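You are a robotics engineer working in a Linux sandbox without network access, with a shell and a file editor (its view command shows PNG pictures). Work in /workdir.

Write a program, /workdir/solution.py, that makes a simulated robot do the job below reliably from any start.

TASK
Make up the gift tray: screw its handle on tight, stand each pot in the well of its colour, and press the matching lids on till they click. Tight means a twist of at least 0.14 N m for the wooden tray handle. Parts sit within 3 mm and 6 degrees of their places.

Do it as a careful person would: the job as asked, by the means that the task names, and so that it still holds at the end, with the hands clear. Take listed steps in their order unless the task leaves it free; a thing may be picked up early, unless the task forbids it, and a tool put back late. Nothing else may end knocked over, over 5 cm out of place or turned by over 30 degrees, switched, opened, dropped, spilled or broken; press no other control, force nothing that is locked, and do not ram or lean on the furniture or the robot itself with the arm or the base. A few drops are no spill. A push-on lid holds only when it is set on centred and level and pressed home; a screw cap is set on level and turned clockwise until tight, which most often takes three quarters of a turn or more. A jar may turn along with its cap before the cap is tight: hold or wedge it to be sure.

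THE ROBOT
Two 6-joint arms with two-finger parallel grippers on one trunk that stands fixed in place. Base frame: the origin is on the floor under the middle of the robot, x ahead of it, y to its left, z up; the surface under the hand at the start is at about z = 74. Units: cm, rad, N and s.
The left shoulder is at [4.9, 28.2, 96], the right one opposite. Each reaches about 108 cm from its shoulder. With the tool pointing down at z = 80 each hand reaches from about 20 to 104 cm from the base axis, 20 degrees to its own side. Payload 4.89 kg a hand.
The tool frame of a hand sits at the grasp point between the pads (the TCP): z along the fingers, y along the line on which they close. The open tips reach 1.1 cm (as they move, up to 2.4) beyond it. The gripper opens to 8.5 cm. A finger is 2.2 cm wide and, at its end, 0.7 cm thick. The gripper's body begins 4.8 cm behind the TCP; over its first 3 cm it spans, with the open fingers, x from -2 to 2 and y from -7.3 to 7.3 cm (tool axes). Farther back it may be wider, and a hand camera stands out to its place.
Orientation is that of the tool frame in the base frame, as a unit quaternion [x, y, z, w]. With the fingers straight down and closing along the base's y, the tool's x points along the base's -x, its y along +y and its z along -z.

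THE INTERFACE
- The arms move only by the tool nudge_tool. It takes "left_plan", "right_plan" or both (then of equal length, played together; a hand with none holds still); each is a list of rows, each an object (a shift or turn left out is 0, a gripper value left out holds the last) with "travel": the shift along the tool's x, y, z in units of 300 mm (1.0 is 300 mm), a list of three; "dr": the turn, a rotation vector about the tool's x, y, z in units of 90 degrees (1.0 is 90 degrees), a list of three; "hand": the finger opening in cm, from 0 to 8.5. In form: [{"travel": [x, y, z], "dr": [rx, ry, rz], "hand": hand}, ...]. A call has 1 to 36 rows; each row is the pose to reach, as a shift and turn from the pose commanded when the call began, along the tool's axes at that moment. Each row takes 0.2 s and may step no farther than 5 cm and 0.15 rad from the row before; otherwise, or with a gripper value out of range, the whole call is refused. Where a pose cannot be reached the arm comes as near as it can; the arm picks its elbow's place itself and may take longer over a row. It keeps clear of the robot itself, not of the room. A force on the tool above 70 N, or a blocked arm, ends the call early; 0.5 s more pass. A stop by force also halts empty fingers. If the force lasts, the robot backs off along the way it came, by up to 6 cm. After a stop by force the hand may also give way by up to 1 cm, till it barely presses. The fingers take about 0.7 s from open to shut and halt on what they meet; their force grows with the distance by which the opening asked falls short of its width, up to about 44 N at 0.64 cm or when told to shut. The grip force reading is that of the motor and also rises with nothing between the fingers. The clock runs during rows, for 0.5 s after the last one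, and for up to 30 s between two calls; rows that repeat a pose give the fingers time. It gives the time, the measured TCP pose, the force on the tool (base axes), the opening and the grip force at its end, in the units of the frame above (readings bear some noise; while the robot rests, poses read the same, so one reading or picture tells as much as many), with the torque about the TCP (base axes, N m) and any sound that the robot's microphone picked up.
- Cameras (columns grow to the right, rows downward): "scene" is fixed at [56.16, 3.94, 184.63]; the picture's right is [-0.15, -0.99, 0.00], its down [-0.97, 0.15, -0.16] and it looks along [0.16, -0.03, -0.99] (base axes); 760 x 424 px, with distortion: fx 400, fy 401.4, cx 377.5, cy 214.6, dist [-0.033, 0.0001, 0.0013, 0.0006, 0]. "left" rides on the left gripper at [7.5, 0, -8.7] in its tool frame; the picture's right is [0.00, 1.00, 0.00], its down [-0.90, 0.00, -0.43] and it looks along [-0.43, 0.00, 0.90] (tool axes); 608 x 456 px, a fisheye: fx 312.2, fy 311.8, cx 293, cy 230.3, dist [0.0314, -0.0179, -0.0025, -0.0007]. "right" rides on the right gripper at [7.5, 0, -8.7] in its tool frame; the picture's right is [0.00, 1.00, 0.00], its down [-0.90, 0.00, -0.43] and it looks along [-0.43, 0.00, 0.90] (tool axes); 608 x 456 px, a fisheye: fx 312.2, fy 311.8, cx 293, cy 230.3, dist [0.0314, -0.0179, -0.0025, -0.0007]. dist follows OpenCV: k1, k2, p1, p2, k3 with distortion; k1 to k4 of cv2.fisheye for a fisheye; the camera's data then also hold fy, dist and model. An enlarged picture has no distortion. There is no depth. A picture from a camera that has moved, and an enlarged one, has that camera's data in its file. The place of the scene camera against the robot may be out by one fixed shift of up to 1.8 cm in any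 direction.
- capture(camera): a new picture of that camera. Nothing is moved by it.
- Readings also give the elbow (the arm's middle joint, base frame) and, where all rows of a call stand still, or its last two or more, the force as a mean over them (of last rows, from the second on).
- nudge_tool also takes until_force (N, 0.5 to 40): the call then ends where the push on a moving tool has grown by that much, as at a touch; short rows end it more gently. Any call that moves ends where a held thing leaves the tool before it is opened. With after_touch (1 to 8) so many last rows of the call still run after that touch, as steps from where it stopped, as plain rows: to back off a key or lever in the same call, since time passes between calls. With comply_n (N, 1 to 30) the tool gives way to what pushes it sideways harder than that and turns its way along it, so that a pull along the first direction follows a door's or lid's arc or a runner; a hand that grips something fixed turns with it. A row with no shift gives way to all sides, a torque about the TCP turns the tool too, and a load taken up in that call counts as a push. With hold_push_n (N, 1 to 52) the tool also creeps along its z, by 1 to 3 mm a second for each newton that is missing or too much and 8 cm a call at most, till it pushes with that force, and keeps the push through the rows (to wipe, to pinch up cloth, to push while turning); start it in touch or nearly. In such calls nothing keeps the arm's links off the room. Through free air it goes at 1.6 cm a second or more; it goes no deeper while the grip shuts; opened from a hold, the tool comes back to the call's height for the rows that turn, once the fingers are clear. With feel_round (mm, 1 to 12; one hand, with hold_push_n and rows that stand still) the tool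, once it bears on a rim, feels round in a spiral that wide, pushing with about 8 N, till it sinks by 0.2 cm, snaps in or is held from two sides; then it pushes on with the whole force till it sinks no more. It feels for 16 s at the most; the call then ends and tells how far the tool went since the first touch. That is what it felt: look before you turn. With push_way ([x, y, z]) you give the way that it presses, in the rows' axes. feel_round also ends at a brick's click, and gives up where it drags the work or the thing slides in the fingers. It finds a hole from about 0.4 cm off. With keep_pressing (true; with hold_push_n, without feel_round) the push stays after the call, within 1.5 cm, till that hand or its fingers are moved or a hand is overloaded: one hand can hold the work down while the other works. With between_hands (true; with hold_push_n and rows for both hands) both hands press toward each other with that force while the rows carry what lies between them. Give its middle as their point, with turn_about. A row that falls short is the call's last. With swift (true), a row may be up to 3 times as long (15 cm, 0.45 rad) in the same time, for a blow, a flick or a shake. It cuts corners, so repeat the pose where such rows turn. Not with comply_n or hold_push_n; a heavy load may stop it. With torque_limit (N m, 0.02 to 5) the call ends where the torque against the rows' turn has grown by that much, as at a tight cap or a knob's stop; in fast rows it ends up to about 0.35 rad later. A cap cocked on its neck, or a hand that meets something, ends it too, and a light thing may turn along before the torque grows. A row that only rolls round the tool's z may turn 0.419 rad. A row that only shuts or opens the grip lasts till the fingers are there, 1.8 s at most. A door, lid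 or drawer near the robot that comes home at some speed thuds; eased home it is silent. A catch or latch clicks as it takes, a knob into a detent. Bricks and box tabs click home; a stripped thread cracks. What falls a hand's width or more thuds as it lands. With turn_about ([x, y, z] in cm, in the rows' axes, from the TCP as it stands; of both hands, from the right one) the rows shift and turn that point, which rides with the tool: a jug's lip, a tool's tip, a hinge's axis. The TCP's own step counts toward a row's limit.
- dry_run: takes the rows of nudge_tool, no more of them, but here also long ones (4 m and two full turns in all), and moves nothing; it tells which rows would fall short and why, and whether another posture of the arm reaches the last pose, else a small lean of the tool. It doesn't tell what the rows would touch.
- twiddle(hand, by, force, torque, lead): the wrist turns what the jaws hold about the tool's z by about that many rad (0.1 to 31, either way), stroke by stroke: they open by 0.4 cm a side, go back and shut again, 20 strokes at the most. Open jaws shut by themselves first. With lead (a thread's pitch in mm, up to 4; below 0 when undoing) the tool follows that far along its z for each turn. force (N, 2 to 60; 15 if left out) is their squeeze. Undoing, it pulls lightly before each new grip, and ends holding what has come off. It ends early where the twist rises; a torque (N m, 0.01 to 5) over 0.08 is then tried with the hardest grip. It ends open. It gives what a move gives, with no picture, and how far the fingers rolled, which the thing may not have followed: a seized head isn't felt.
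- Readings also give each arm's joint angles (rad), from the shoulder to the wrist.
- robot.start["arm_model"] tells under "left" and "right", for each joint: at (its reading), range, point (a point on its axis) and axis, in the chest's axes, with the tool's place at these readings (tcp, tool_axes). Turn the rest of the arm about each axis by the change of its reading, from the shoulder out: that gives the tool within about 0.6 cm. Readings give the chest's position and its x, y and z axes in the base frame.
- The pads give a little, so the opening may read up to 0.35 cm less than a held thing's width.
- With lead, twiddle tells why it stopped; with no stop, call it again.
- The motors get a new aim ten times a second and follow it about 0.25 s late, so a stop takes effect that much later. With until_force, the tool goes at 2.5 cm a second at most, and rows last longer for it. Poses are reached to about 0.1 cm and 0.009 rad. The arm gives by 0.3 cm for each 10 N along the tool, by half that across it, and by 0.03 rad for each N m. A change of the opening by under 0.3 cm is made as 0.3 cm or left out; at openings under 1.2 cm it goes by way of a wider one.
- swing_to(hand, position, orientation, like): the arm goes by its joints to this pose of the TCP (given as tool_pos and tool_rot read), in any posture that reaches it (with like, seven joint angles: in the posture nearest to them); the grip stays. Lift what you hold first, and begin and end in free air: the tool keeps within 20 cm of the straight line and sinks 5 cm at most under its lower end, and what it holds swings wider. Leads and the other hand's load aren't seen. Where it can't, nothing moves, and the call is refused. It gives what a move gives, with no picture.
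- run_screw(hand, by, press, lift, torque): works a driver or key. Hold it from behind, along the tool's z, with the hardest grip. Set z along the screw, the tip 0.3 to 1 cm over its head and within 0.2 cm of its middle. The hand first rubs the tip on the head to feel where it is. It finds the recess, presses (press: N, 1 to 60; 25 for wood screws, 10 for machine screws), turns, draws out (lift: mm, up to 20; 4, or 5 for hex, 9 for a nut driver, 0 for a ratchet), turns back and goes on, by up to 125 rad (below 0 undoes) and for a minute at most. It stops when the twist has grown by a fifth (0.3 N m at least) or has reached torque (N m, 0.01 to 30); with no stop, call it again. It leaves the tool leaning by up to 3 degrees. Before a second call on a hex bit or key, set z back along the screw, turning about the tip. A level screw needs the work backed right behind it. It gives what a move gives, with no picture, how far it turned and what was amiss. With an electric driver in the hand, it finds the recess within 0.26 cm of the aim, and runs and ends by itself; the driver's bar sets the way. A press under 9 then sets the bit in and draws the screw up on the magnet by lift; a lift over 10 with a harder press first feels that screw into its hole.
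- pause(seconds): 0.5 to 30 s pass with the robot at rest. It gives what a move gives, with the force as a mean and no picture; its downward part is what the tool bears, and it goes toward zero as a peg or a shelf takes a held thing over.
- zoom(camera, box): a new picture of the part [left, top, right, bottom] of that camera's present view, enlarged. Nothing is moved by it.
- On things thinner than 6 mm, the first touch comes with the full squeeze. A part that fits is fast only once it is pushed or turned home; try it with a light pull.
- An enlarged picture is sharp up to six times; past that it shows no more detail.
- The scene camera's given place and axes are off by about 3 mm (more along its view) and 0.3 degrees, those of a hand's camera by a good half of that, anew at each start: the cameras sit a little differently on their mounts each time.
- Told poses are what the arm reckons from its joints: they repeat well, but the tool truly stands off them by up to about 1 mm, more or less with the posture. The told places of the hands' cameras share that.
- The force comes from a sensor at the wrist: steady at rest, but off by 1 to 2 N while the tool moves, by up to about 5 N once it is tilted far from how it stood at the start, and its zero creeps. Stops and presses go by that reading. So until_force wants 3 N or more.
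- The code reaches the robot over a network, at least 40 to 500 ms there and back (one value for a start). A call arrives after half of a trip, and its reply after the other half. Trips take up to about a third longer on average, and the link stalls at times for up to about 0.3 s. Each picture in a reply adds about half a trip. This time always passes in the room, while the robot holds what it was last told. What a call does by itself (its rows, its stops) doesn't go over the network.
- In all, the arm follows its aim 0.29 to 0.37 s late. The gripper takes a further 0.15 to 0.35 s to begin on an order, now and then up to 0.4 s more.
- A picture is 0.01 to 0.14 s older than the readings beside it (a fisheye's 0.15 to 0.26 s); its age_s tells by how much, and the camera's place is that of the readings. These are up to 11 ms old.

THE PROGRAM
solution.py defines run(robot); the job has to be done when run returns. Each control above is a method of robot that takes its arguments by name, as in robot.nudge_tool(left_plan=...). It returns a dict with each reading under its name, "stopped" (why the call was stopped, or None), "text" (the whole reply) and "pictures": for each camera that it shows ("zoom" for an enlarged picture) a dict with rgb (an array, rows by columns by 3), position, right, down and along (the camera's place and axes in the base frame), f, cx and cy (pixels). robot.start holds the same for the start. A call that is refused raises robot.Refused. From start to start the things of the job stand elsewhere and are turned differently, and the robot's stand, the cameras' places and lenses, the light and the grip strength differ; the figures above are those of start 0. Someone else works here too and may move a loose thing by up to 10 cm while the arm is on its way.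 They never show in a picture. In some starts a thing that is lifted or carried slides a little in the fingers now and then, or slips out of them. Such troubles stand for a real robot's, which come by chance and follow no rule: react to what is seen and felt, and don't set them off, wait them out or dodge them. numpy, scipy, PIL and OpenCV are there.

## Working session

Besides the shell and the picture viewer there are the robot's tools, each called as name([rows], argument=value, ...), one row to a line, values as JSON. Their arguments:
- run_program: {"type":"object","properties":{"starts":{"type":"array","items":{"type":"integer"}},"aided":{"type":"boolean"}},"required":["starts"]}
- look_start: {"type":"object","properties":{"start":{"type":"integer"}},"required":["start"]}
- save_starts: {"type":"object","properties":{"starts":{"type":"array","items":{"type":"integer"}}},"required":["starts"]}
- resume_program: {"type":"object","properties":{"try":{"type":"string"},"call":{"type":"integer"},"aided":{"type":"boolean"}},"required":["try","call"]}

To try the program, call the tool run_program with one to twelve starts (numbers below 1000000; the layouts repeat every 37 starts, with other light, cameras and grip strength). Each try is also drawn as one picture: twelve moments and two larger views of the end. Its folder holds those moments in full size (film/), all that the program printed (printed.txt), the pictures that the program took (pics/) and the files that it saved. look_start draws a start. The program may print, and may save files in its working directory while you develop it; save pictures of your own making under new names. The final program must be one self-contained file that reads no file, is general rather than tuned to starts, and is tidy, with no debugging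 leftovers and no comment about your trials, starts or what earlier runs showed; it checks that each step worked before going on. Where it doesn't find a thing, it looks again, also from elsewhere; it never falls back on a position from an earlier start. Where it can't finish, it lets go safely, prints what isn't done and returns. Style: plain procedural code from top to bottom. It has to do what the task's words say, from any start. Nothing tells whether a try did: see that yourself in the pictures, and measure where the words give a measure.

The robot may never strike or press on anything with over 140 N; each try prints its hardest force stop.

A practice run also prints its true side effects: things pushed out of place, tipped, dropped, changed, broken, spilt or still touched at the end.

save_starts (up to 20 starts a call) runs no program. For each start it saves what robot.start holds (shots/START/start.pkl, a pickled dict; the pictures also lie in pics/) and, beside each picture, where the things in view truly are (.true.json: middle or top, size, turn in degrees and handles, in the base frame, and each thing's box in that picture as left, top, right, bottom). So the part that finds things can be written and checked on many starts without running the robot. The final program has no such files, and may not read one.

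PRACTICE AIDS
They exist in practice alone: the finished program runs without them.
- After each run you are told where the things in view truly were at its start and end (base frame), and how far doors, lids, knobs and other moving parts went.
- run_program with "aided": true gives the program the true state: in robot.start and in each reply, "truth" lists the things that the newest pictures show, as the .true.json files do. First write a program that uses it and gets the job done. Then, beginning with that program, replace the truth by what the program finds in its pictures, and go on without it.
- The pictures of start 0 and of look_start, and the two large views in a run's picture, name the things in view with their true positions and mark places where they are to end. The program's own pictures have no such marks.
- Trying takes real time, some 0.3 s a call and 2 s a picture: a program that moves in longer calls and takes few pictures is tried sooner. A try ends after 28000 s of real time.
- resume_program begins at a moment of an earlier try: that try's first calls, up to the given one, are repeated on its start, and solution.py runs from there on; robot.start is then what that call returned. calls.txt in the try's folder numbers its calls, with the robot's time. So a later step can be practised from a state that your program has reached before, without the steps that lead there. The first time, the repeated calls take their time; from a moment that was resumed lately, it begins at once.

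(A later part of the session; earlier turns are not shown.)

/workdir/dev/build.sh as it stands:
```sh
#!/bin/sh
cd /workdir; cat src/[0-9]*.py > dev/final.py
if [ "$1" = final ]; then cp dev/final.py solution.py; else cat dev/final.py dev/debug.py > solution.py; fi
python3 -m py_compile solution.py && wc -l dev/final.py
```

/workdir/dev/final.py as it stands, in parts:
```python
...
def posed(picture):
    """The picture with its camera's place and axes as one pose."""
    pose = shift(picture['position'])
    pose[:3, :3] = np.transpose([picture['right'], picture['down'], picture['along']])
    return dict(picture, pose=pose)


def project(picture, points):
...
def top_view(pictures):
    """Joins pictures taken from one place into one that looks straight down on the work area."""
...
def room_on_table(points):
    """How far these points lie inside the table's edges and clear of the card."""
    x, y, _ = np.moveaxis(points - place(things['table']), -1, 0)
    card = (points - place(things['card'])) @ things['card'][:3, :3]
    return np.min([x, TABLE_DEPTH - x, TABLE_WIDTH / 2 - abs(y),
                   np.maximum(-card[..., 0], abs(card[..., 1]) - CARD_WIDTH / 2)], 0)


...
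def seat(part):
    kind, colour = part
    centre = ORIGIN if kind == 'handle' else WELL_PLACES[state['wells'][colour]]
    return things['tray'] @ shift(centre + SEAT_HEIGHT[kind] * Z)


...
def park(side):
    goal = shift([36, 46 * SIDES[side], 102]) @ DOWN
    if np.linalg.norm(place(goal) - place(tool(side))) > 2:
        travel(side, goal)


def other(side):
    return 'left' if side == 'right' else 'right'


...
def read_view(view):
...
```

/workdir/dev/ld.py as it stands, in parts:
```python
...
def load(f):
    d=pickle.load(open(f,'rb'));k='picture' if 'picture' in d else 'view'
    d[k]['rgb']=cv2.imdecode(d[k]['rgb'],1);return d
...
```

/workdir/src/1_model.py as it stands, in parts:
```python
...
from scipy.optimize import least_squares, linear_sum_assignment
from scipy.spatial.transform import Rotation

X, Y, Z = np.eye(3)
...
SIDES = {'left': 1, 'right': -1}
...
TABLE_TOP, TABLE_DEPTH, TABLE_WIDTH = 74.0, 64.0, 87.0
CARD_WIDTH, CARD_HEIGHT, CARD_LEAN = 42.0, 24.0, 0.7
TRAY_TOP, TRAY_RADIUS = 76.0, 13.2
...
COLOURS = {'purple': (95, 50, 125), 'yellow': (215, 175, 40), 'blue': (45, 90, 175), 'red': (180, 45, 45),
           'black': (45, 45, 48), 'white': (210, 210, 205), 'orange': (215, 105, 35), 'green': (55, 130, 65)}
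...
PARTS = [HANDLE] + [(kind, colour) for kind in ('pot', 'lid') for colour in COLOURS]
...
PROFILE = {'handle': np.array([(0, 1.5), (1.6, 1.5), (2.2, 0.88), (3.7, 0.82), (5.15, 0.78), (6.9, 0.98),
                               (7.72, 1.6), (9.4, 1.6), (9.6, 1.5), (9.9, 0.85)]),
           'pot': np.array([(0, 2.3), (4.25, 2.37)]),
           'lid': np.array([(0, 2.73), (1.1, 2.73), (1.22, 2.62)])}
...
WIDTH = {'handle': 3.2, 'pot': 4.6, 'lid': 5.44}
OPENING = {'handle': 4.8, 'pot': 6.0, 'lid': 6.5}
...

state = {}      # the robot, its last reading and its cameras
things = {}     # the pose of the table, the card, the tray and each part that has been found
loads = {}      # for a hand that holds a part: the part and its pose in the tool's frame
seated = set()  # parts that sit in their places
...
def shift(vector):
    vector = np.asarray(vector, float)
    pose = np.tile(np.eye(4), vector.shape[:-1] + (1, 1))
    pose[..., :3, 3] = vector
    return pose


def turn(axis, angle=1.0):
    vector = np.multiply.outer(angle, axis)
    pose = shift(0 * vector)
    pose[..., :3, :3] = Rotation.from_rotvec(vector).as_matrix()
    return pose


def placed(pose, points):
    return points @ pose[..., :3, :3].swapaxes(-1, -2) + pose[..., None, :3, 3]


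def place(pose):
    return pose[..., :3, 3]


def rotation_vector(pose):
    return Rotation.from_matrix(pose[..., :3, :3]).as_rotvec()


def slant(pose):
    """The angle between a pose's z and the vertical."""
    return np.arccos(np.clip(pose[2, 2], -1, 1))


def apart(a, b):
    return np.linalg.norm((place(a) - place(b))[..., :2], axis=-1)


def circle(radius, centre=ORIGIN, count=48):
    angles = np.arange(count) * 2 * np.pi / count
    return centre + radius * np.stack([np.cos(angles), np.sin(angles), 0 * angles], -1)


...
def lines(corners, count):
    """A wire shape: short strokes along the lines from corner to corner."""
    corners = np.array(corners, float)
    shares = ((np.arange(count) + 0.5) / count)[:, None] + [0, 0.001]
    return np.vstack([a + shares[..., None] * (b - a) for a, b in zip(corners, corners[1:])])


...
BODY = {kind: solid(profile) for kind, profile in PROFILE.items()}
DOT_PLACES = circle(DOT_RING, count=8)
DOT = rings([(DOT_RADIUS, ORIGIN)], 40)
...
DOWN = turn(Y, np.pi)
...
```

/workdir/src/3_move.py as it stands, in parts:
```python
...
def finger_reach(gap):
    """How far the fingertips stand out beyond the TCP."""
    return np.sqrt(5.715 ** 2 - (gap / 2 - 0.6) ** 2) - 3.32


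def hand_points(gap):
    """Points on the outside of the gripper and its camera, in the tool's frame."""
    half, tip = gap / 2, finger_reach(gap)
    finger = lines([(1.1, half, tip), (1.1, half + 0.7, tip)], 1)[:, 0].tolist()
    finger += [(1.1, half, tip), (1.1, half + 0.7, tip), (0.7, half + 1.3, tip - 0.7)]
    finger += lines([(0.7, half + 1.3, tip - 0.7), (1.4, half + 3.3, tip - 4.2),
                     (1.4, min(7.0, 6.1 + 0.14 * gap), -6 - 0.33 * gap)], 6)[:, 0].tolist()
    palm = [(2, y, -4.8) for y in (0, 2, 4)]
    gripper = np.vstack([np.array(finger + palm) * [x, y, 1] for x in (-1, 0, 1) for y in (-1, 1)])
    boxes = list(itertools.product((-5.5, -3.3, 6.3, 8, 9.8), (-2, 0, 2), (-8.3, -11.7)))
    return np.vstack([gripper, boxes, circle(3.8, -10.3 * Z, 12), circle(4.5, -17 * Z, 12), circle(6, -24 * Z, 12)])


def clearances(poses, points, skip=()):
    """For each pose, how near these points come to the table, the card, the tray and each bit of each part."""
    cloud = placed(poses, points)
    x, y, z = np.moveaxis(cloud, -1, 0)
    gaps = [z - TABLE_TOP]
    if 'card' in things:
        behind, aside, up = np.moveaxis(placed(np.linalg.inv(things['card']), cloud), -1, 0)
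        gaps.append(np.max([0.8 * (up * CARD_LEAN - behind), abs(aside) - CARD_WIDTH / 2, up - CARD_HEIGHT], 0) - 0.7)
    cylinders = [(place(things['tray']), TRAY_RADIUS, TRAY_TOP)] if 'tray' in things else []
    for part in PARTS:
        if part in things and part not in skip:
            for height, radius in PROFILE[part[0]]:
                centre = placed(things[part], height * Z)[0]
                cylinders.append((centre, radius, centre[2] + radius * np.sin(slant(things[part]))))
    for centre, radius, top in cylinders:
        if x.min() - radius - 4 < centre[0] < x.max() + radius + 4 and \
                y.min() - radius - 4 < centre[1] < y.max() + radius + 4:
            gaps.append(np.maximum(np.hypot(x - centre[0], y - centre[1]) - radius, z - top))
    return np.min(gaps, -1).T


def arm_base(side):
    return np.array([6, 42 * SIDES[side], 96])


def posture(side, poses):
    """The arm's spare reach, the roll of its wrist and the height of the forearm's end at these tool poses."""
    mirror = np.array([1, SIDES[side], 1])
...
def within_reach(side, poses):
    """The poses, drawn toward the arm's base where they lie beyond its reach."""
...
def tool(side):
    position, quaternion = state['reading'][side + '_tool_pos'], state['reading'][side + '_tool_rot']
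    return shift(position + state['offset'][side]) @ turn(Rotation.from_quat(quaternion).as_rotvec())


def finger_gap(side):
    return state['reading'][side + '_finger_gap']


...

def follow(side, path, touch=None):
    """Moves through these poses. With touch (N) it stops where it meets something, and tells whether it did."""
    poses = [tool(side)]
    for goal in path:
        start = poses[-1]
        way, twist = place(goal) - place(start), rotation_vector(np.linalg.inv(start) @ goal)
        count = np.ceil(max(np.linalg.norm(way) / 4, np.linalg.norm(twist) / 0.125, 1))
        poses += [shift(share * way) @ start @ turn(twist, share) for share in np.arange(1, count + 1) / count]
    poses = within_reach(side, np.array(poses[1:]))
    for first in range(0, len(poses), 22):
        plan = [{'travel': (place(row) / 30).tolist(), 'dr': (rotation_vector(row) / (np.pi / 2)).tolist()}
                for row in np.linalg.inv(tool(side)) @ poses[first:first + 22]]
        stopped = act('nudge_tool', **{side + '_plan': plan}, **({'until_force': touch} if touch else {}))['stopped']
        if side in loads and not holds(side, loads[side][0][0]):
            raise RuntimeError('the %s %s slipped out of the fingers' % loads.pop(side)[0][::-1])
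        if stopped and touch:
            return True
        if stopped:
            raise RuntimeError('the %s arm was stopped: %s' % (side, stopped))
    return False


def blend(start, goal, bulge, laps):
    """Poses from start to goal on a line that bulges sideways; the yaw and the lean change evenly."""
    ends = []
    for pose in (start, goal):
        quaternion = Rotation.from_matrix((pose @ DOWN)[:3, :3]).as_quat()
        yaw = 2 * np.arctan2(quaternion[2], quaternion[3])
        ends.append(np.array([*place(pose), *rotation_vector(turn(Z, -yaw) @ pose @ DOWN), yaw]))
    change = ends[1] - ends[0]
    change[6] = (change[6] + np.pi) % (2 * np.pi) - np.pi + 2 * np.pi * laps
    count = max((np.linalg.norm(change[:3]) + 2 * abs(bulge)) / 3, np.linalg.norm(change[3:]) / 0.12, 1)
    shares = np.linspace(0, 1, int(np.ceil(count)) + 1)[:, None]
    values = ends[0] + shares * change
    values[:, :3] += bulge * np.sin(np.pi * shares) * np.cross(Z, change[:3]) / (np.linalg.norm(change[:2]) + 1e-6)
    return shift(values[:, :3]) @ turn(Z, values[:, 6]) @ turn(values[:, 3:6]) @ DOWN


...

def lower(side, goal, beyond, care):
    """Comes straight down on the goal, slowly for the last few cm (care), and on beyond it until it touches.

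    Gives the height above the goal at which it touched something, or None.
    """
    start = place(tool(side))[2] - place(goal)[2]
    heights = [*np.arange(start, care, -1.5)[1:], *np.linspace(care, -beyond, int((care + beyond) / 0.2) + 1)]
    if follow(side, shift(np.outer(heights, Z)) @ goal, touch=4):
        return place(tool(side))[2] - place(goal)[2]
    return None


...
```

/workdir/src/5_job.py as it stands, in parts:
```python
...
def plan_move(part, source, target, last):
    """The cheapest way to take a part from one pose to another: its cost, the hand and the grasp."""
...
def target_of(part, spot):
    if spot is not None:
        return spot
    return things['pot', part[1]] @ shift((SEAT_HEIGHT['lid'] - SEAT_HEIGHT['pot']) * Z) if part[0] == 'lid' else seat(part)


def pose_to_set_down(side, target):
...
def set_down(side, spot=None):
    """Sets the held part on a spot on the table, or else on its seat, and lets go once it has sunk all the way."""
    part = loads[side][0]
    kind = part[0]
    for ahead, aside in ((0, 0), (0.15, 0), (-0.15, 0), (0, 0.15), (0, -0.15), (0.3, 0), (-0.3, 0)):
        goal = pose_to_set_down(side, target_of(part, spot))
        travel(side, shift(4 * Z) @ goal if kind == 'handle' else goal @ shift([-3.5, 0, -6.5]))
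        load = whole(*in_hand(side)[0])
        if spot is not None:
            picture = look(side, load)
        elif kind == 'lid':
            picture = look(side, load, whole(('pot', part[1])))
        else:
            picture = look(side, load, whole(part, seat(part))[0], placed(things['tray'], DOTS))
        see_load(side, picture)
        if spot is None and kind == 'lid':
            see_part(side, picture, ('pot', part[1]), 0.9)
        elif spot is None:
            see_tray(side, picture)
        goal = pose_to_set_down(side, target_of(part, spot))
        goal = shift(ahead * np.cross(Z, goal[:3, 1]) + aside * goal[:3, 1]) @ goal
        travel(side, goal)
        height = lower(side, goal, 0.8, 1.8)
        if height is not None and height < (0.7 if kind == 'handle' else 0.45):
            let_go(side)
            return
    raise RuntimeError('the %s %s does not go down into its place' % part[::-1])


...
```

View /workdir/tmp/a.png

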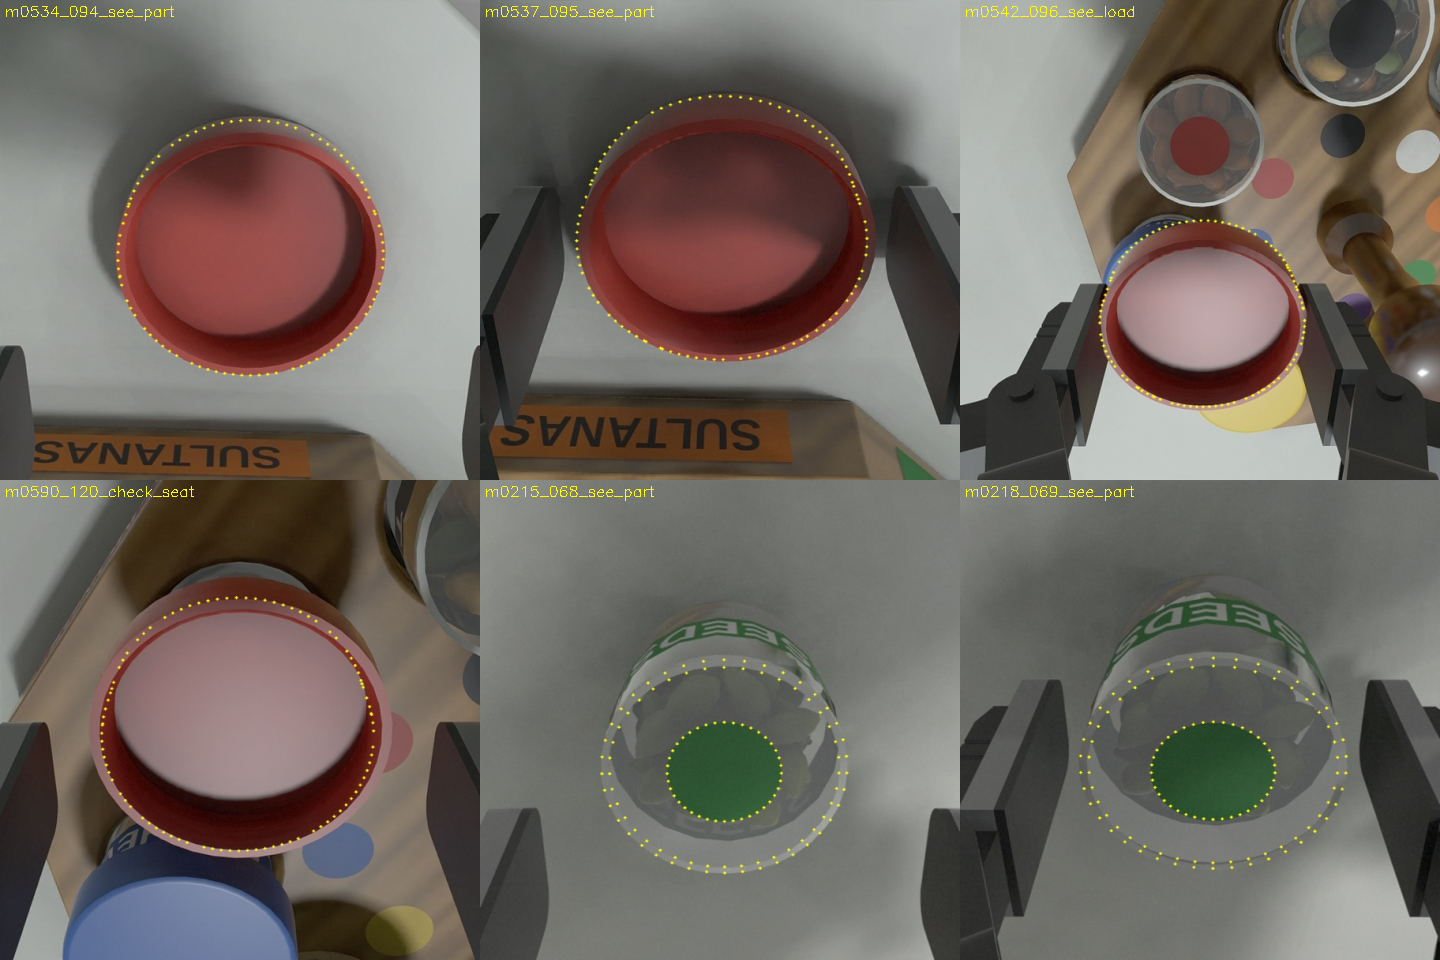

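```bash
cd /workdir && mkdir -p old && cp -r src old/src_v1 && cat dev/tp.py && python3 - <<'EOF'
import re
p='/workdir/src/3_move.py'
s=open(p).read()

a=s.index('def hand_points(gap):'); b=s.index('def arm_base(side):')
s=s[:a]+'''def hand_points(gap):
    """Points on the outside of the gripper and its camera, in the tool's frame."""
    half, tip = gap / 2, finger_reach(gap)
    finger = [(1.1, half, tip), (1.1, half + 0.7, tip), (0.7, half + 1.3, tip - 0.7)]
    finger += lines([finger[-1], (1.4, half + 3.3, tip - 4.2),
                     (1.4, min(7.0, 6.1 + 0.14 * gap), -6 - 0.33 * gap)], 6)[:, 0].tolist()
    palm = [(2, y, -4.8) for y in (0, 2, 4)]
    gripper = np.vstack([np.array(finger + palm) * [x, y, 1] for x in (-1, 0, 1) for y in (-1, 1)])
    boxes = list(itertools.product((-5.5, -3.3, 6.3, 8, 9.8), (-2, 0, 2), (-8.3, -11.7)))
    return np.vstack([gripper, boxes, circle(3.8, -10.3 * Z, 12), circle(4.5, -17 * Z, 12), circle(6, -24 * Z, 12)])


def obstacles(cloud, skip):
    """Upright cylinders that stand for the tray and the parts near these points: how far off each is, and its top."""
    cylinders = [(place(things['tray']), TRAY_RADIUS, TRAY_TOP)] if 'tray' in things else []
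    for part in PARTS:
        if part in things and part not in skip:
            for height, radius in PROFILE[part[0]]:
                centre = placed(things[part], height * Z)[0]
                cylinders.append((centre, radius, centre[2] + radius * np.sin(slant(things[part]))))
    x, y, _ = np.moveaxis(cloud, -1, 0)
    low, high = cloud.min((0, 1)), cloud.max((0, 1))
    return [(np.hypot(x - centre[0], y - centre[1]) - radius, top) for centre, radius, top in cylinders
            if np.all(np.maximum(low - centre, centre - high)[:2] < radius + 4)]


def off_card(cloud):
    """How far these points lie in front of the card's face, beside it and above it."""
    behind, aside, up = np.moveaxis(placed(np.linalg.inv(things['card']), cloud), -1, 0)
    return np.array([0.8 * (up * CARD_LEAN - behind), abs(aside) - CARD_WIDTH / 2, up - CARD_HEIGHT]) - 0.7


def clearances(poses, points, skip=()):
    """For each pose, how near these points come to the table, the card, the tray and each bit of each part."""
    cloud = placed(poses, points)
    gaps = [cloud[..., 2] - TABLE_TOP, off_card(cloud).max(0)]
    gaps += [np.maximum(distance, cloud[..., 2] - top) for distance, top in obstacles(cloud, skip)]
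    return np.min(gaps, -1).T


def lift_needed(poses, points, skip, height, margin):
    """By how much each pose has to rise for these points to be that high above the table and to pass over all else."""
    cloud = placed(poses, points)
    lifts = TABLE_TOP + height - cloud[..., 2]
    if 'card' in things:
        before, beside, above = off_card(cloud) - margin
        lifts = np.maximum(lifts, np.where(beside < 0, np.minimum(-before / (0.8 * CARD_LEAN), -above), -np.inf))
    for distance, top in obstacles(cloud, skip):
        lifts = np.maximum(lifts, np.where(distance < margin, top + OVERHEAD - cloud[..., 2], -np.inf))
    return lifts.max(-1)


'''+s[b:]

s=s.replace('''def follow(side, path, touch=None):''','''def follow(side, path, touch=None):''')
s=s.replace('''        count = np.ceil(max(np.linalg.norm(way) / 4, np.linalg.norm(twist) / 0.125, 1))''',
'''        count = np.ceil(max(np.linalg.norm(way) / (1.6 if side in loads else 4), np.linalg.norm(twist) / 0.125, 1))''')

a=s.index('def blend(start'); b=s.index('def lower(side')
s=s[:a]+'''def blend(start, goal, laps, stations):
    """A pose for each station: an x, a y and a share of the way, by which the height, the yaw and the lean change."""
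    ends = []
    for pose in (start, goal):
        quaternion = Rotation.from_matrix((pose @ DOWN)[:3, :3]).as_quat()
        yaw = 2 * np.arctan2(quaternion[2], quaternion[3])
        ends.append(np.array([pose[2, 3], *rotation_vector(turn(Z, -yaw) @ pose @ DOWN), yaw]))
    change = ends[1] - ends[0]
    change[4] = (change[4] + np.pi) % (2 * np.pi) - np.pi + 2 * np.pi * laps
    values = ends[0] + stations[:, 2:] * change
    return shift(np.hstack([stations[:, :2], values[:, :1]])) @ turn(Z, values[:, 4]) @ turn(values[:, 1:4]) @ DOWN


def way_round(side, goal, laps, points):
    """Stations of a way on which a load stays low over the bare table for as long as it can."""
    part, held = loads[side]
    ends = place(np.array([tool(side), goal]))[:, :2]
    (x0, y0), (x1, y1) = ends.min(0) - 16, ends.max(0) + 16
    spots = np.vstack([ends, np.mgrid[x0:x1:1.5, y0:y1:1.5].reshape(2, -1).T])
    far = np.linalg.norm(spots[:, None] - ends, axis=-1)
    stations = np.column_stack([spots, far[:, 0] / (far.sum(1) + 1e-6)])
    stations[1, 2] = 1
    poses = blend(tool(side), goal, laps, stations)
    lifts = lift_needed(poses, points, [part], CARRY_HEIGHT, np.minimum(0.5 + far.min(1, keepdims=True) / 4, 1.7))
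    excess = placed(poses, points)[..., 2].min(1) + lifts - TABLE_TOP - CARRY_HEIGHT
    spare, roll, _ = posture(side, poses)
    costs = (1 + 6 * (excess > 0.1) + 2 * excess + 3 * np.maximum(4 - room_on_table(place(poses @ held)), 0)
             + 100 * ((spare < 0.5) | (abs(roll) > 2.85)))
    a, b = cKDTree(spots).query_pairs(3.5, output_type='ndarray').T
    steps = coo_array(((costs[a] + costs[b]) * (np.linalg.norm(spots[a] - spots[b], axis=1) + 0.01), (a, b)),
                      (len(spots),) * 2)
    onward = dijkstra(steps, directed=False, indices=1, return_predecessors=True)[1]
    way = [0]
    while way[-1] != 1:
        way.append(onward[way[-1]])
    return stations[way]


def travel(side, goal):
    """Goes to the goal, or to a free place right above it. A load is carried low, so that it cannot fall far."""
    points, skip, height, pace = hand_points(finger_gap(side)), [], 7, 3
    if side in loads:
        part, held = loads[side]
        points = np.vstack([points, placed(held, OUTLINE[part[0]])])
        skip, height, pace = [part], CARRY_HEIGHT, 1.3
    start = tool(side)
    for laps in (0, 1, -1):
        stations = np.array([[*place(start)[:2], 0], [*place(goal)[:2], 1]])
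        marks = blend(start, goal, laps, np.linspace(*stations, 30))
        swing = np.linalg.norm(rotation_vector(np.linalg.inv(marks[:-1]) @ marks[1:]), axis=1).sum()
        if side in loads and apart(start, goal) > 3:
            stations = way_round(side, goal, laps, points)
        rows = np.linalg.norm(np.diff(stations, axis=0) * [1 / pace, 1 / pace, swing / 0.115], axis=1) + 1e-3
        rows = np.append(0, np.cumsum(rows))
        even = np.linspace(0, rows[-1], int(rows[-1]) + 2)
        path = within_reach(side, blend(start, goal, laps, np.transpose([np.interp(even, rows, s) for s in stations.T])))
        roll = posture(side, path)[1]
        if abs(roll[1:]).max() < 2.9 and abs(np.diff(roll)).max() < 1:
            break
    else:
        raise RuntimeError('the %s arm has no clear way' % side)
    margins = np.minimum(0.4 + np.minimum(apart(path, start), apart(path, goal)) / 4, 1.2)
    heights = path[:, 2, 3] + np.maximum(lift_needed(path, points, skip, height, margins[:, None]), 0)
    end = shift((heights[-1] - path[-1, 2, 3]) * Z) @ path[-1]
    path[:, 2, 3] = maximum_filter(heights, 3)
    for leg in (path[:1], path[1:], end[None]):
        if len(leg) > 1 or np.linalg.norm(place(leg[0]) - place(tool(side))) > 0.1:
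            follow(side, leg)


'''+s[b:]
open(p,'w').write(s)

p='/workdir/src/1_model.py'
s=open(p).read()
s=s.replace('''from scipy.spatial.transform import Rotation
''','''from scipy.sparse import coo_array
from scipy.sparse.csgraph import dijkstra
from scipy.spatial import cKDTree
from scipy.spatial.transform import Rotation
''')
s=s.replace('''state = {} ''','''# How high a load is carried over the table, and how high anything passes over other things.
CARRY_HEIGHT, OVERHEAD = 2.0, 1.2

state = {} ''')
s=s.replace('''DOT_PLACES = circle''','''OUTLINE = {kind: body[[*range(0, len(body) - 4, 8), -1], ::6].reshape(-1, 3) for kind, body in BODY.items()}
DOT_PLACES = circle''')
open(p,'w').write(s)
EOF
python3 -c "import scipy,cv2,numpy;print(scipy.__version__,cv2.__version__,numpy.__version__)"
```

```text
# offline planning test on the saved starts (true places)
import sys,pickle,json,time
exec(open('dev/final.py').read())
import os; sys.path.insert(0,'dev'); import kin
for a in sys.argv[1:]:
    i=int(a);state.clear();things.clear();seated.clear();t0=time.time()
    s=pickle.load(open(f'shots/{i}/start.pkl','rb'))
    state.update(reading={'left_tool_pos':[36,46,102],'right_tool_pos':[36,-46,102],'left_tool_rot':[0,1,0,0],'right_tool_rot':[0,1,0,0]},offset={c:ORIGIN for c in SIDES})
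    view=top_view([posed(s['pictures']['scene'])])
    state['tray lost']=True;read_view(view)
    d={}
    for c in ('scene','left','right'): d.update({t['name']:t for t in json.load(open(f'shots/{i}/pics/000_{c}.true.json'))['things']})
    off=np.array([*d['wooden gift tray']['centre'][:2],76])-place(things['tray'])
    miss=[p for p in PARTS if p not in things]
    for n in things: things[n]=shift(off)@things[n]
    for k,f in (('pot','%s band pot'),('lid','%s pot lid')):
        for c in COLOURS:
            if f%c in d: things[k,c]=shift([*d[f%c]['centre'][:2],74])
    out=[]
    for part in PARTS:
        if part in things:
            cost,side,g=plan_move(part,things[part],seat(part),True)
            txt='%.0f%s%s'%(cost,(side or '-')[0],'' if g is None else '%+.0f'%np.degrees(np.arctan2(g[2,0],-g[2,2])))
            if cost>12:
                r=plan_relay(part);txt+='>%.0f%s'%(r[0],(r[1] or '-')[0])
            out.append(txt)
        else: out.append('?')
        things[part]=seat(part)
    print(i,' '.join(out),'%.0fs'%(time.time()-t0),len(miss))
1.16.1 4.12.0 2.3.5
```

```bash
cd /workdir && python3 - <<'EOF'
p='/workdir/src/5_job.py'
s=open(p).read()
s=s.replace('''        goal = pose_to_set_down(side, target_of(part, spot))
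        travel(side, shift(4 * Z) @ goal if kind == 'handle' else goal @ shift([-3.5, 0, -6.5]))
''','''        travel(side, shift(HOVER[kind] * Z) @ pose_to_set_down(side, target_of(part, spot)))
''')
s=s.replace('''        travel(side, goal)
        height = lower(side, goal, 0.8, 1.8)''','''        travel(side, shift(HOVER[kind] * Z) @ goal)
        height = lower(side, goal, 0.8, 1.8)''')
open(p,'w').write(s)
p='/workdir/src/1_model.py'
s=open(p).read()
s=s.replace('''CARRY_HEIGHT, OVERHEAD = 2.0, 1.2
''','''CARRY_HEIGHT, OVERHEAD = 2.0, 1.2
HOVER = {'handle': 3.5, 'pot': 2.5, 'lid': 3.0}
''')
open(p,'w').write(s)
EOF
cat > dev/tt.py <<'EOF'
# offline test of travel with a perfect robot
import sys,pickle,json,time
exec(open('/workdir/dev/final.py').read())
T={};gaps={};rec=[]
def tool(side): return T[side]
def finger_gap(side): return gaps[side]
def follow(side,path,touch=None):
    poses=[T[side]]
    for goal in path:
        start=poses[-1];way,twist=place(goal)-place(start),rotation_vector(np.linalg.inv(start)@goal)
        count=np.ceil(max(np.linalg.norm(way)/.5,np.linalg.norm(twist)/0.05,1))
        poses+=[shift(s*way)@start@turn(twist,s) for s in np.arange(1,count+1)/count]
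    poses=within_reach(side,np.array(poses[1:]));T[side]=poses[-1];rec.append(poses)
ims=[]
for a in sys.argv[1:]:
    i=int(a);state.clear();things.clear();seated.clear();loads.clear();t0=time.time()
    s=pickle.load(open(f'shots/{i}/start.pkl','rb'))
    for side in SIDES: T[side]=shift([36,46*SIDES[side],102])@DOWN;gaps[side]=6.5
    view=top_view([posed(s['pictures']['scene'])])
    state['tray lost']=True;read_view(view)
    d={}
    for c in ('scene','left','right'): d.update({t['name']:t for t in json.load(open(f'shots/{i}/pics/000_{c}.true.json'))['things']})
    off=np.array([*d['wooden gift tray']['centre'][:2],76])-place(things['tray'])
    for n in things: things[n]=shift(off)@things[n]
    for k,f in (('pot','%s band pot'),('lid','%s pot lid')):
        for c in COLOURS:
            if f%c in d: things[k,c]=shift([*d[f%c]['centre'][:2],74])
    im=np.ascontiguousarray(np.clip(view['rgb'][:,:,::-1],0,255).astype(np.uint8));out=[]
    for part in PARTS:
        if part in things:
            kind=part[0];cost,side,g=plan_move(part,things[part],seat(part),True)
            if cost<np.inf:
                park(other(side));rec.clear();travel(side,things[part]@g);c0=clearances(np.vstack(rec),hand_points(gaps[side])).min();h0=(place(T[side])-place(things[part]@g))[2]
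                T[side]=things[part]@g;gaps[side]=WIDTH[kind];loads[side]=part,np.linalg.inv(g);rec.clear()
                goal=pose_to_set_down(side,seat(part));travel(side,shift(HOVER[kind]*Z)@goal)
                P=np.vstack(rec);L=P@loads[side][1];low=placed(L,OUTLINE[kind])[...,2].min(1)-74
                c=clearances(P[4:],np.vstack([hand_points(gaps[side]),placed(loads[side][1],OUTLINE[kind])]),[part]).min()
                ds=np.linalg.norm(np.diff(place(L),axis=0),axis=1)
                out.append('%s%.0f/%.0f h%.1f c%.1f,%.1f'%(side[0],ds.sum(),ds[low[1:]>2.5].sum(),low.max(),c,c0))
                for u,h in zip(project(view,place(L)*[1,1,0]+[0,0,75]-off*[1,1,0]),low): cv2.circle(im,tuple(np.round(u).astype(int).tolist()),1,(0,255,0) if h<2.5 else (0,255,255) if h<3.6 else (0,128,255) if h<7.2 else (0,0,255),-1)
                T[side]=goal;loads.clear();gaps[side]=OPENING[kind]
            else: out.append('X')
        else: out.append('?')
        things[part]=seat(part)
    print(i,' | '.join(out),'%.0fs'%(time.time()-t0))
    u=project(view,place(things['tray'])).astype(int);im=cv2.copyMakeBorder(im,400,400,400,400,0)[u[1]+400-220:u[1]+400+200,u[0]+400-380:u[0]+400+380];ims.append(im)
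while len(ims)%2: ims.append(ims[0]*0)
cv2.imwrite('tmp/a.png',np.vstack([np.hstack(ims[j:j+2]) for j in range(0,len(ims),2)]))
EOF
dev/build.sh && python3 dev/tt.py 1 2 3 5
```

```text
1068 dev/final.py
1 r28/21 h5.5 c1.2,3.8 | l62/35 h3.2 c1.2,2.8 | l61/24 h3.2 c1.2,0.6 | l50/19 h3.2 c1.2,0.6 | l64/14 h3.2 c1.2,0.6 | l20/10 h3.2 c1.2,0.6 | l29/12 h3.2 c1.2,0.6 | l20/10 h3.2 c1.2,0.6 | l41/13 h3.2 c0.9,0.6 | r40/28 h7.1 c1.2,5.8 | r39/27 h7.1 c1.2,0.5 | l17/13 h7.1 c1.2,3.1 | l18/13 h7.1 c1.2,0.5 | r75/59 h7.1 c1.5,5.8 | r75/57 h7.1 c1.5,0.5 | l45/32 h7.1 c1.2,2.2 | l48/34 h7.9 c1.2,0.5 8s
2 r54/18 h5.5 c1.2,3.8 | r36/29 h3.4 c1.2,0.7 | l40/33 h3.2 c1.2,2.8 | r35/13 h3.2 c1.2,2.8 | l40/10 h3.2 c1.2,2.8 | l44/11 h3.2 c1.2,0.6 | l16/10 h3.2 c1.2,0.6 | l35/10 h3.2 c1.2,0.6 | l55/20 h6.2 c1.0,0.6 | r31/21 h7.1 c1.2,5.8 | r16/13 h7.1 c1.2,0.5 | r30/22 h7.1 c1.2,0.4 | r26/18 h7.1 c1.2,0.5 | r68/52 h7.1 c1.5,0.5 | r79/61 h7.1 c1.5,0.5 | r40/27 h7.1 c1.2,0.4 | r47/33 h7.1 c1.1,0.4 8s
3 r70/18 h5.5 c1.2,3.8 | l41/10 h3.2 c1.2,2.7 | l38/22 h5.5 c1.2,0.6 | r45/12 h3.2 c1.2,2.8 | l30/13 h3.2 c1.2,2.8 | r61/18 h3.2 c1.2,2.0 | r65/15 h3.2 c1.2,0.6 | r51/16 h3.2 c1.2,0.7 | l49/14 h3.2 c1.2,2.7 | r69/56 h7.1 c1.2,4.8 | r74/60 h7.1 c1.2,0.4 | r61/43 h13.1 c1.2,0.5 | r47/35 h7.1 c1.2,0.5 | r26/18 h7.1 c1.2,0.5 | r31/21 h7.1 c1.2,0.4 | r38/26 h7.1 c1.2,0.5 | r28/20 h7.1 c1.2,0.5 8s
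5 r31/23 h5.5 c1.2,3.8 | l62/31 h3.2 c1.2,2.8 | l41/26 h3.2 c1.2,0.6 | r28/14 h3.2 c1.2,2.8 | l50/14 h3.2 c1.2,2.8 | l22/10 h3.2 c1.2,0.6 | l20/11 h3.2 c1.2,0.6 | l42/11 h3.2 c1.2,0.6 | r46/25 h6.2 c0.9,2.8 | r17/13 h7.1 c1.2,0.2 | r14/13 h7.1 c1.2,0.5 | r40/30 h7.1 c1.2,0.4 | r33/23 h7.1 c1.2,0.5 | r76/57 h7.1 c1.5,0.5 | r76/58 h7.1 c1.5,0.5 | r51/36 h7.1 c1.2,0.4 | r50/36 h7.1 c1.2,0.4 7s
```

View /workdir/tmp/a.png

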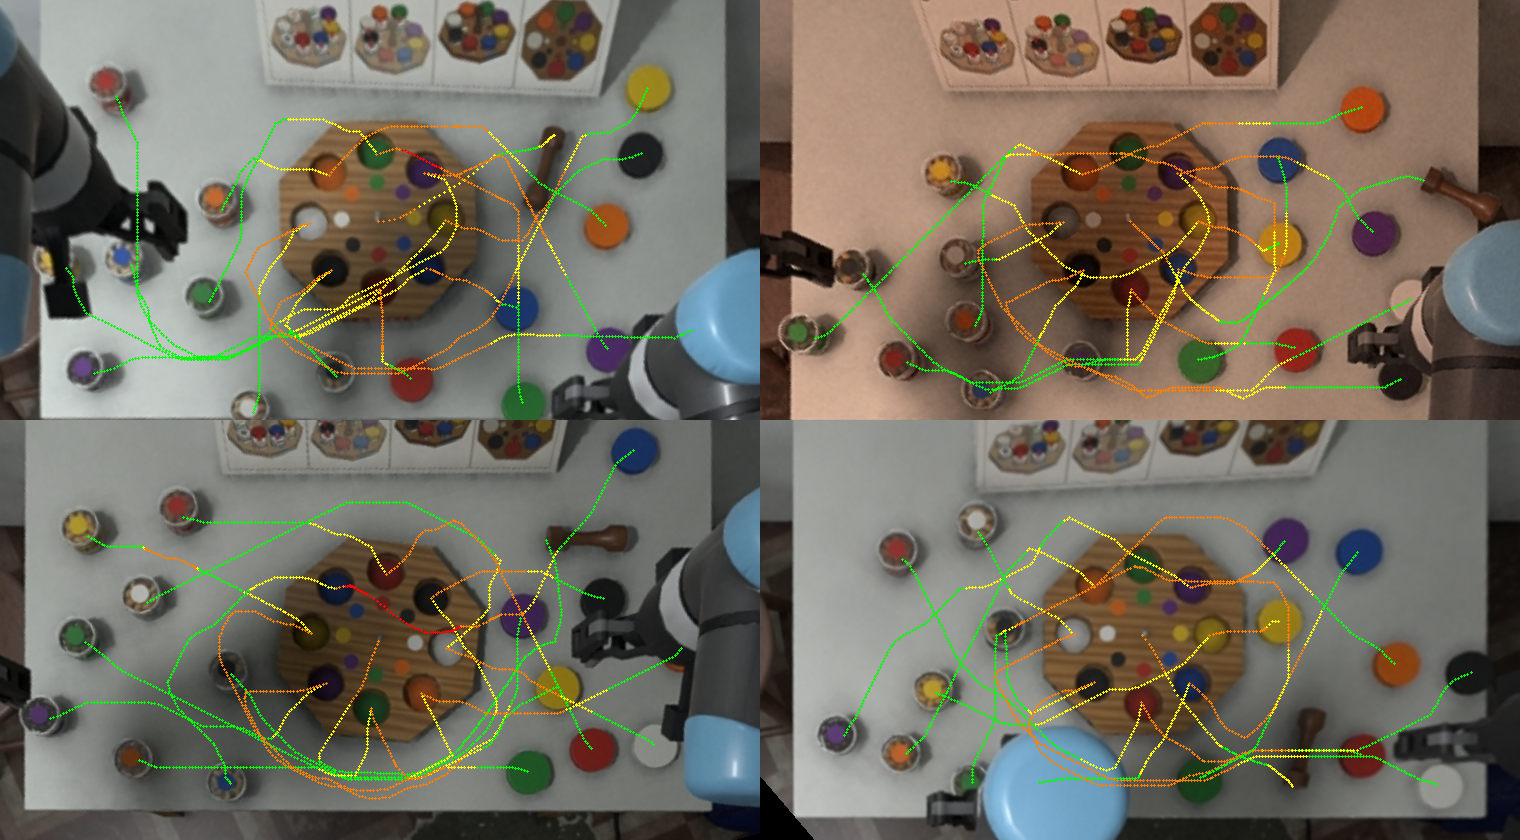

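```bash
cd /workdir && python3 - <<'EOF'
p='/workdir/src/3_move.py'
s=open(p).read()
s=s.replace('''    heights = path[:, 2, 3] + np.maximum(lift_needed(path, points, skip, height, margins[:, None]), 0)
    end = shift((heights[-1] - path[-1, 2, 3]) * Z) @ path[-1]
    path[:, 2, 3] = maximum_filter(heights, 3)
''','''    needed = path[:, 2, 3] + lift_needed(path, points, skip, height, margins[:, None])
    end = shift(max(needed[-1] - path[-1, 2, 3], 0) * Z) @ path[-1]
    wanted = min(start[2, 3], goal[2, 3]) if side in loads else path[:, 2, 3]
    path[:, 2, 3] = np.maximum(maximum_filter(needed, 3), wanted)
''')
open(p,'w').write(s)
EOF
dev/build.sh && python3 dev/tt.py 1 2 3 5
```

```text
1069 dev/final.py
1 r30/23 h5.5 c1.2,3.8 | l62/35 h3.2 c1.2,2.8 | l61/24 h3.2 c1.2,0.6 | l50/19 h3.2 c1.2,0.6 | l64/14 h3.2 c1.2,0.6 | l20/10 h3.2 c1.2,0.6 | l29/12 h3.2 c1.2,0.6 | l20/10 h3.2 c1.2,0.6 | l41/14 h3.2 c0.9,0.6 | r43/14 h7.1 c1.2,5.8 | r42/14 h7.1 c1.1,0.5 | l17/14 h7.1 c1.0,3.1 | l18/13 h7.1 c1.1,0.5 | r78/14 h7.1 c1.1,5.8 | r78/15 h7.1 c1.1,0.5 | l47/26 h7.1 c1.1,1.8 | l50/23 h7.9 c1.2,0.5 8s
2 r56/20 h5.5 c1.2,3.8 | r36/29 h3.4 c1.2,0.7 | l40/33 h3.2 c1.2,2.8 | r35/13 h3.2 c1.2,2.8 | l40/10 h3.2 c1.2,2.8 | l44/11 h3.2 c1.2,0.6 | l16/10 h3.2 c1.2,0.6 | l35/10 h3.2 c1.2,0.6 | l55/20 h6.2 c1.0,0.6 | r33/15 h7.1 c1.2,5.8 | r16/13 h7.1 c1.1,0.5 | r32/15 h7.1 c1.1,0.4 | r27/16 h7.1 c1.1,0.5 | r71/15 h7.1 c1.1,0.5 | r82/14 h7.1 c1.1,0.5 | r41/25 h7.1 c1.1,0.4 | r49/23 h7.1 c1.0,0.4 7s
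3 r72/19 h5.5 c1.2,3.8 | l41/10 h3.2 c1.2,2.7 | l38/22 h5.5 c1.2,0.6 | r45/12 h3.2 c1.2,2.8 | l30/13 h3.2 c1.2,2.8 | r61/18 h3.2 c1.2,2.0 | r66/14 h3.2 c1.2,0.6 | r51/10 h3.2 c1.2,0.7 | l49/10 h3.2 c1.2,2.7 | r72/14 h7.1 c1.2,4.8 | r77/14 h7.1 c1.1,0.4 | r63/36 h13.1 c1.1,0.5 | r50/15 h7.1 c1.1,0.5 | r28/14 h7.1 c1.1,0.5 | r34/14 h7.1 c1.1,0.4 | r40/15 h7.1 c1.0,0.5 | r31/14 h7.1 c1.1,0.5 8s
5 r33/25 h5.5 c1.2,3.8 | l62/31 h3.2 c1.2,2.8 | l41/26 h3.2 c1.2,0.6 | r28/14 h3.2 c1.2,2.8 | l50/10 h3.2 c1.2,2.8 | l22/10 h3.2 c1.2,0.6 | l20/11 h3.2 c1.2,0.6 | l42/10 h3.2 c1.2,0.6 | r46/25 h6.2 c0.9,2.8 | r18/14 h7.1 c1.2,0.2 | r15/13 h7.1 c1.1,0.5 | r43/14 h7.1 c1.1,0.4 | r35/16 h7.1 c1.0,0.5 | r79/14 h7.1 c1.1,0.5 | r79/14 h7.1 c1.1,0.5 | r53/23 h7.1 c1.1,0.4 | r52/21 h7.1 c1.2,0.4 7s
```

View /workdir/tmp/a.png

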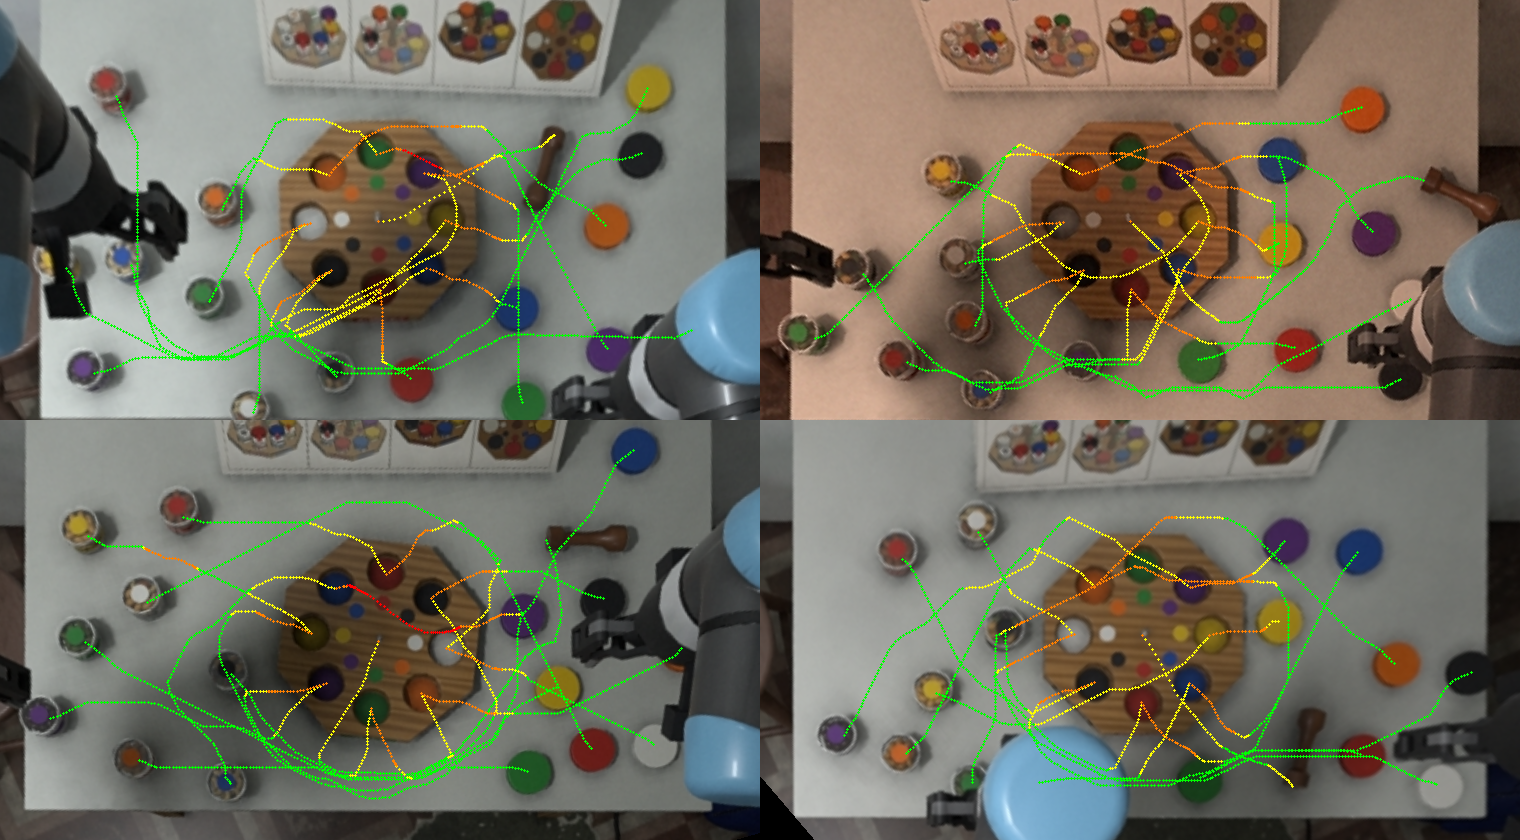

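run_program(starts=[3,5])

```text
start 3: the program ran to its end; ended at 1173 s after 582 calls; force stops 0; side effects: none; picture: runs/016_start3/film.png
truly, at the start (base frame, cm): wooden gift tray middle [79.1, -12.8, 75.7], turned 84.0 degrees; red band pot middle [94.7, 11.8, 76.1], turned -155.0 degrees; blue band pot middle [61.1, 5.9, 76.1], turned 124.0 degrees; yellow band pot middle [92.3, 23.8, 76.1], turned -86.0 degrees; purple band pot middle [69.3, 28.6, 76.1], turned -125.0 degrees; green band pot middle [78.9, 24.2, 76.1], turned 57.0 degrees; orange band pot middle [64.1, 17.4, 76.1], turned -157.0 degrees; white band pot middle [84.0, 16.4, 76.1], turned 76.0 degrees; black band pot middle [74.9, 5.8, 76.1], turned -16.0 degrees; red pot lid middle [65.5, -39.6, 74.6], turned -178.0 degrees; blue pot lid middle [103.2, -44.9, 74.6], turned 140.0 degrees; yellow pot lid middle [73.3, -35.2, 74.6], turned -106.0 degrees; purple pot lid middle [82.4, -30.8, 74.6], turned 179.0 degrees; green pot lid middle [62.7, -31.6, 74.6], turned -86.0 degrees; orange pot lid middle [78.2, -51.0, 74.6], turned -86.0 degrees; white pot lid middle [66.0, -47.5, 74.6], turned 163.0 degrees
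truly, at the end (base frame, cm): wooden gift tray middle [79.0, -12.8, 75.7], turned 83.0 degrees; red band pot middle [87.5, -13.7, 76.8], turned -160.0 degrees; blue band pot middle [85.7, -7.7, 76.8], turned 49.0 degrees; yellow band pot middle [80.1, -4.4, 76.8], turned -67.0 degrees; purple band pot middle [73.8, -6.3, 76.8], turned -131.0 degrees; green band pot middle [70.7, -11.7, 76.8], turned 32.0 degrees; orange band pot middle [72.4, -18.2, 76.8], turned 137.0 degrees; white band pot middle [78.0, -21.2, 76.8], turned 58.0 degrees; black band pot middle [84.5, -19.4, 76.8], turned 6.0 degrees; red pot lid middle [87.5, -13.7, 78.6], turned 176.0 degrees; blue pot lid middle [85.7, -7.7, 78.6], turned 157.0 degrees; yellow pot lid middle [80.1, -4.4, 78.6], turned -108.0 degrees; purple pot lid middle [73.8, -6.3, 78.6], turned -155.0 degrees; green pot lid middle [67.9, 8.6, 74.6], turned 39.0 degrees; orange pot lid middle [72.4, -18.2, 78.6], turned -112.0 degrees; white pot lid middle [78.0, -21.2, 78.6], turned -58.0 degrees
Trying again: the purple pot is not where it was
Trying again: the blue lid slipped out of the fingers
Trying again: the green pot is not where it was
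Trying again: the green pot is not where it was
Trying again: the green pot is not where it was
Trying again: the green pot is not where it was
Trying again: the green pot is not where it was
Not done: green lid

start 5: the program ran to its end; ended at 1695 s after 824 calls; force stops 0; side effects: none; picture: runs/016_start5/film.png
truly, at the start (base frame, cm): wooden gift tray middle [80.5, -1.5, 75.7], turned -90.0 degrees; red band pot middle [90.1, 28.7, 76.1], turned 69.0 degrees; blue band pot middle [61.9, 11.4, 76.1], turned 10.0 degrees; yellow band pot middle [73.2, 24.5, 76.1], turned -41.0 degrees; purple band pot middle [67.9, 36.1, 76.1], turned -88.0 degrees; green band pot middle [61.9, 19.9, 76.1], turned 135.0 degrees; orange band pot middle [65.6, 28.3, 76.1], turned -179.0 degrees; white band pot middle [93.5, 19.1, 76.1], turned -158.0 degrees; black band pot middle [80.7, 15.8, 76.1], turned 138.0 degrees; red pot lid middle [65.5, -29.1, 74.6], turned 62.0 degrees; blue pot lid middle [90.9, -28.7, 74.6], turned -134.0 degrees; yellow pot lid middle [82.2, -18.7, 74.6], turned 165.0 degrees; purple pot lid middle [92.3, -19.5, 74.6], turned -144.0 degrees; green pot lid middle [62.5, -8.9, 74.6], turned -133.0 degrees; orange pot lid middle [76.9, -33.3, 74.6], turned -172.0 degrees; white pot lid middle [61.7, -38.7, 74.6], turned 102.0 degrees
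truly, at the end (base frame, cm): wooden gift tray middle [80.4, -1.5, 75.7], turned -91.0 degrees; red band pot middle [72.1, -1.4, 76.8], turned 53.0 degrees; blue band pot middle [74.3, -7.5, 76.8], turned -58.0 degrees; yellow band pot middle [80.3, -9.9, 76.8], turned -16.0 degrees; purple band pot middle [86.5, -7.5, 76.8], turned -132.0 degrees; green band pot middle [88.9, -1.7, 76.8], turned 114.0 degrees; orange band pot middle [86.4, 4.4, 76.8], turned 117.0 degrees; white band pot middle [80.5, 6.8, 76.8], turned -86.0 degrees; black band pot middle [74.6, 4.5, 76.8], turned 114.0 degrees; red pot lid middle [72.1, -1.4, 78.6], turned 154.0 degrees; blue pot lid middle [74.3, -7.5, 78.6], turned 177.0 degrees; yellow pot lid middle [80.3, -9.9, 78.6], turned 119.0 degrees; purple pot lid middle [86.5, -7.5, 78.6], turned -116.0 degrees; green pot lid middle [63.5, 23.2, 74.6], turned 35.0 degrees; orange pot lid middle [86.4, 4.4, 78.6], turned 174.0 degrees; white pot lid middle [63.6, -20.9, 74.6], turned -171.0 degrees
Trying again: the blue pot is not where it was
Trying again: the blue pot is not where it was
Trying again: the black pot is not where it was
Trying again: the black pot is not where it was
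Trying again: the black pot is not where it was
Trying again: the black pot is not where it was
Trying again: the black pot is not where it was
Trying again: the white pot is not where it was
Trying again: the white pot is not where it was
Trying again: the white pot is not where it was
Trying again: the white pot is not where it was
Trying again: the white pot is not where it was
Trying again: the green pot is not where it was
Trying again: the green pot is not where it was
Trying again: the green pot is not where it was
Trying again: the green pot is not where it was
Trying again: the green pot is not where it was
Not done: black lid, white lid, green lid
```

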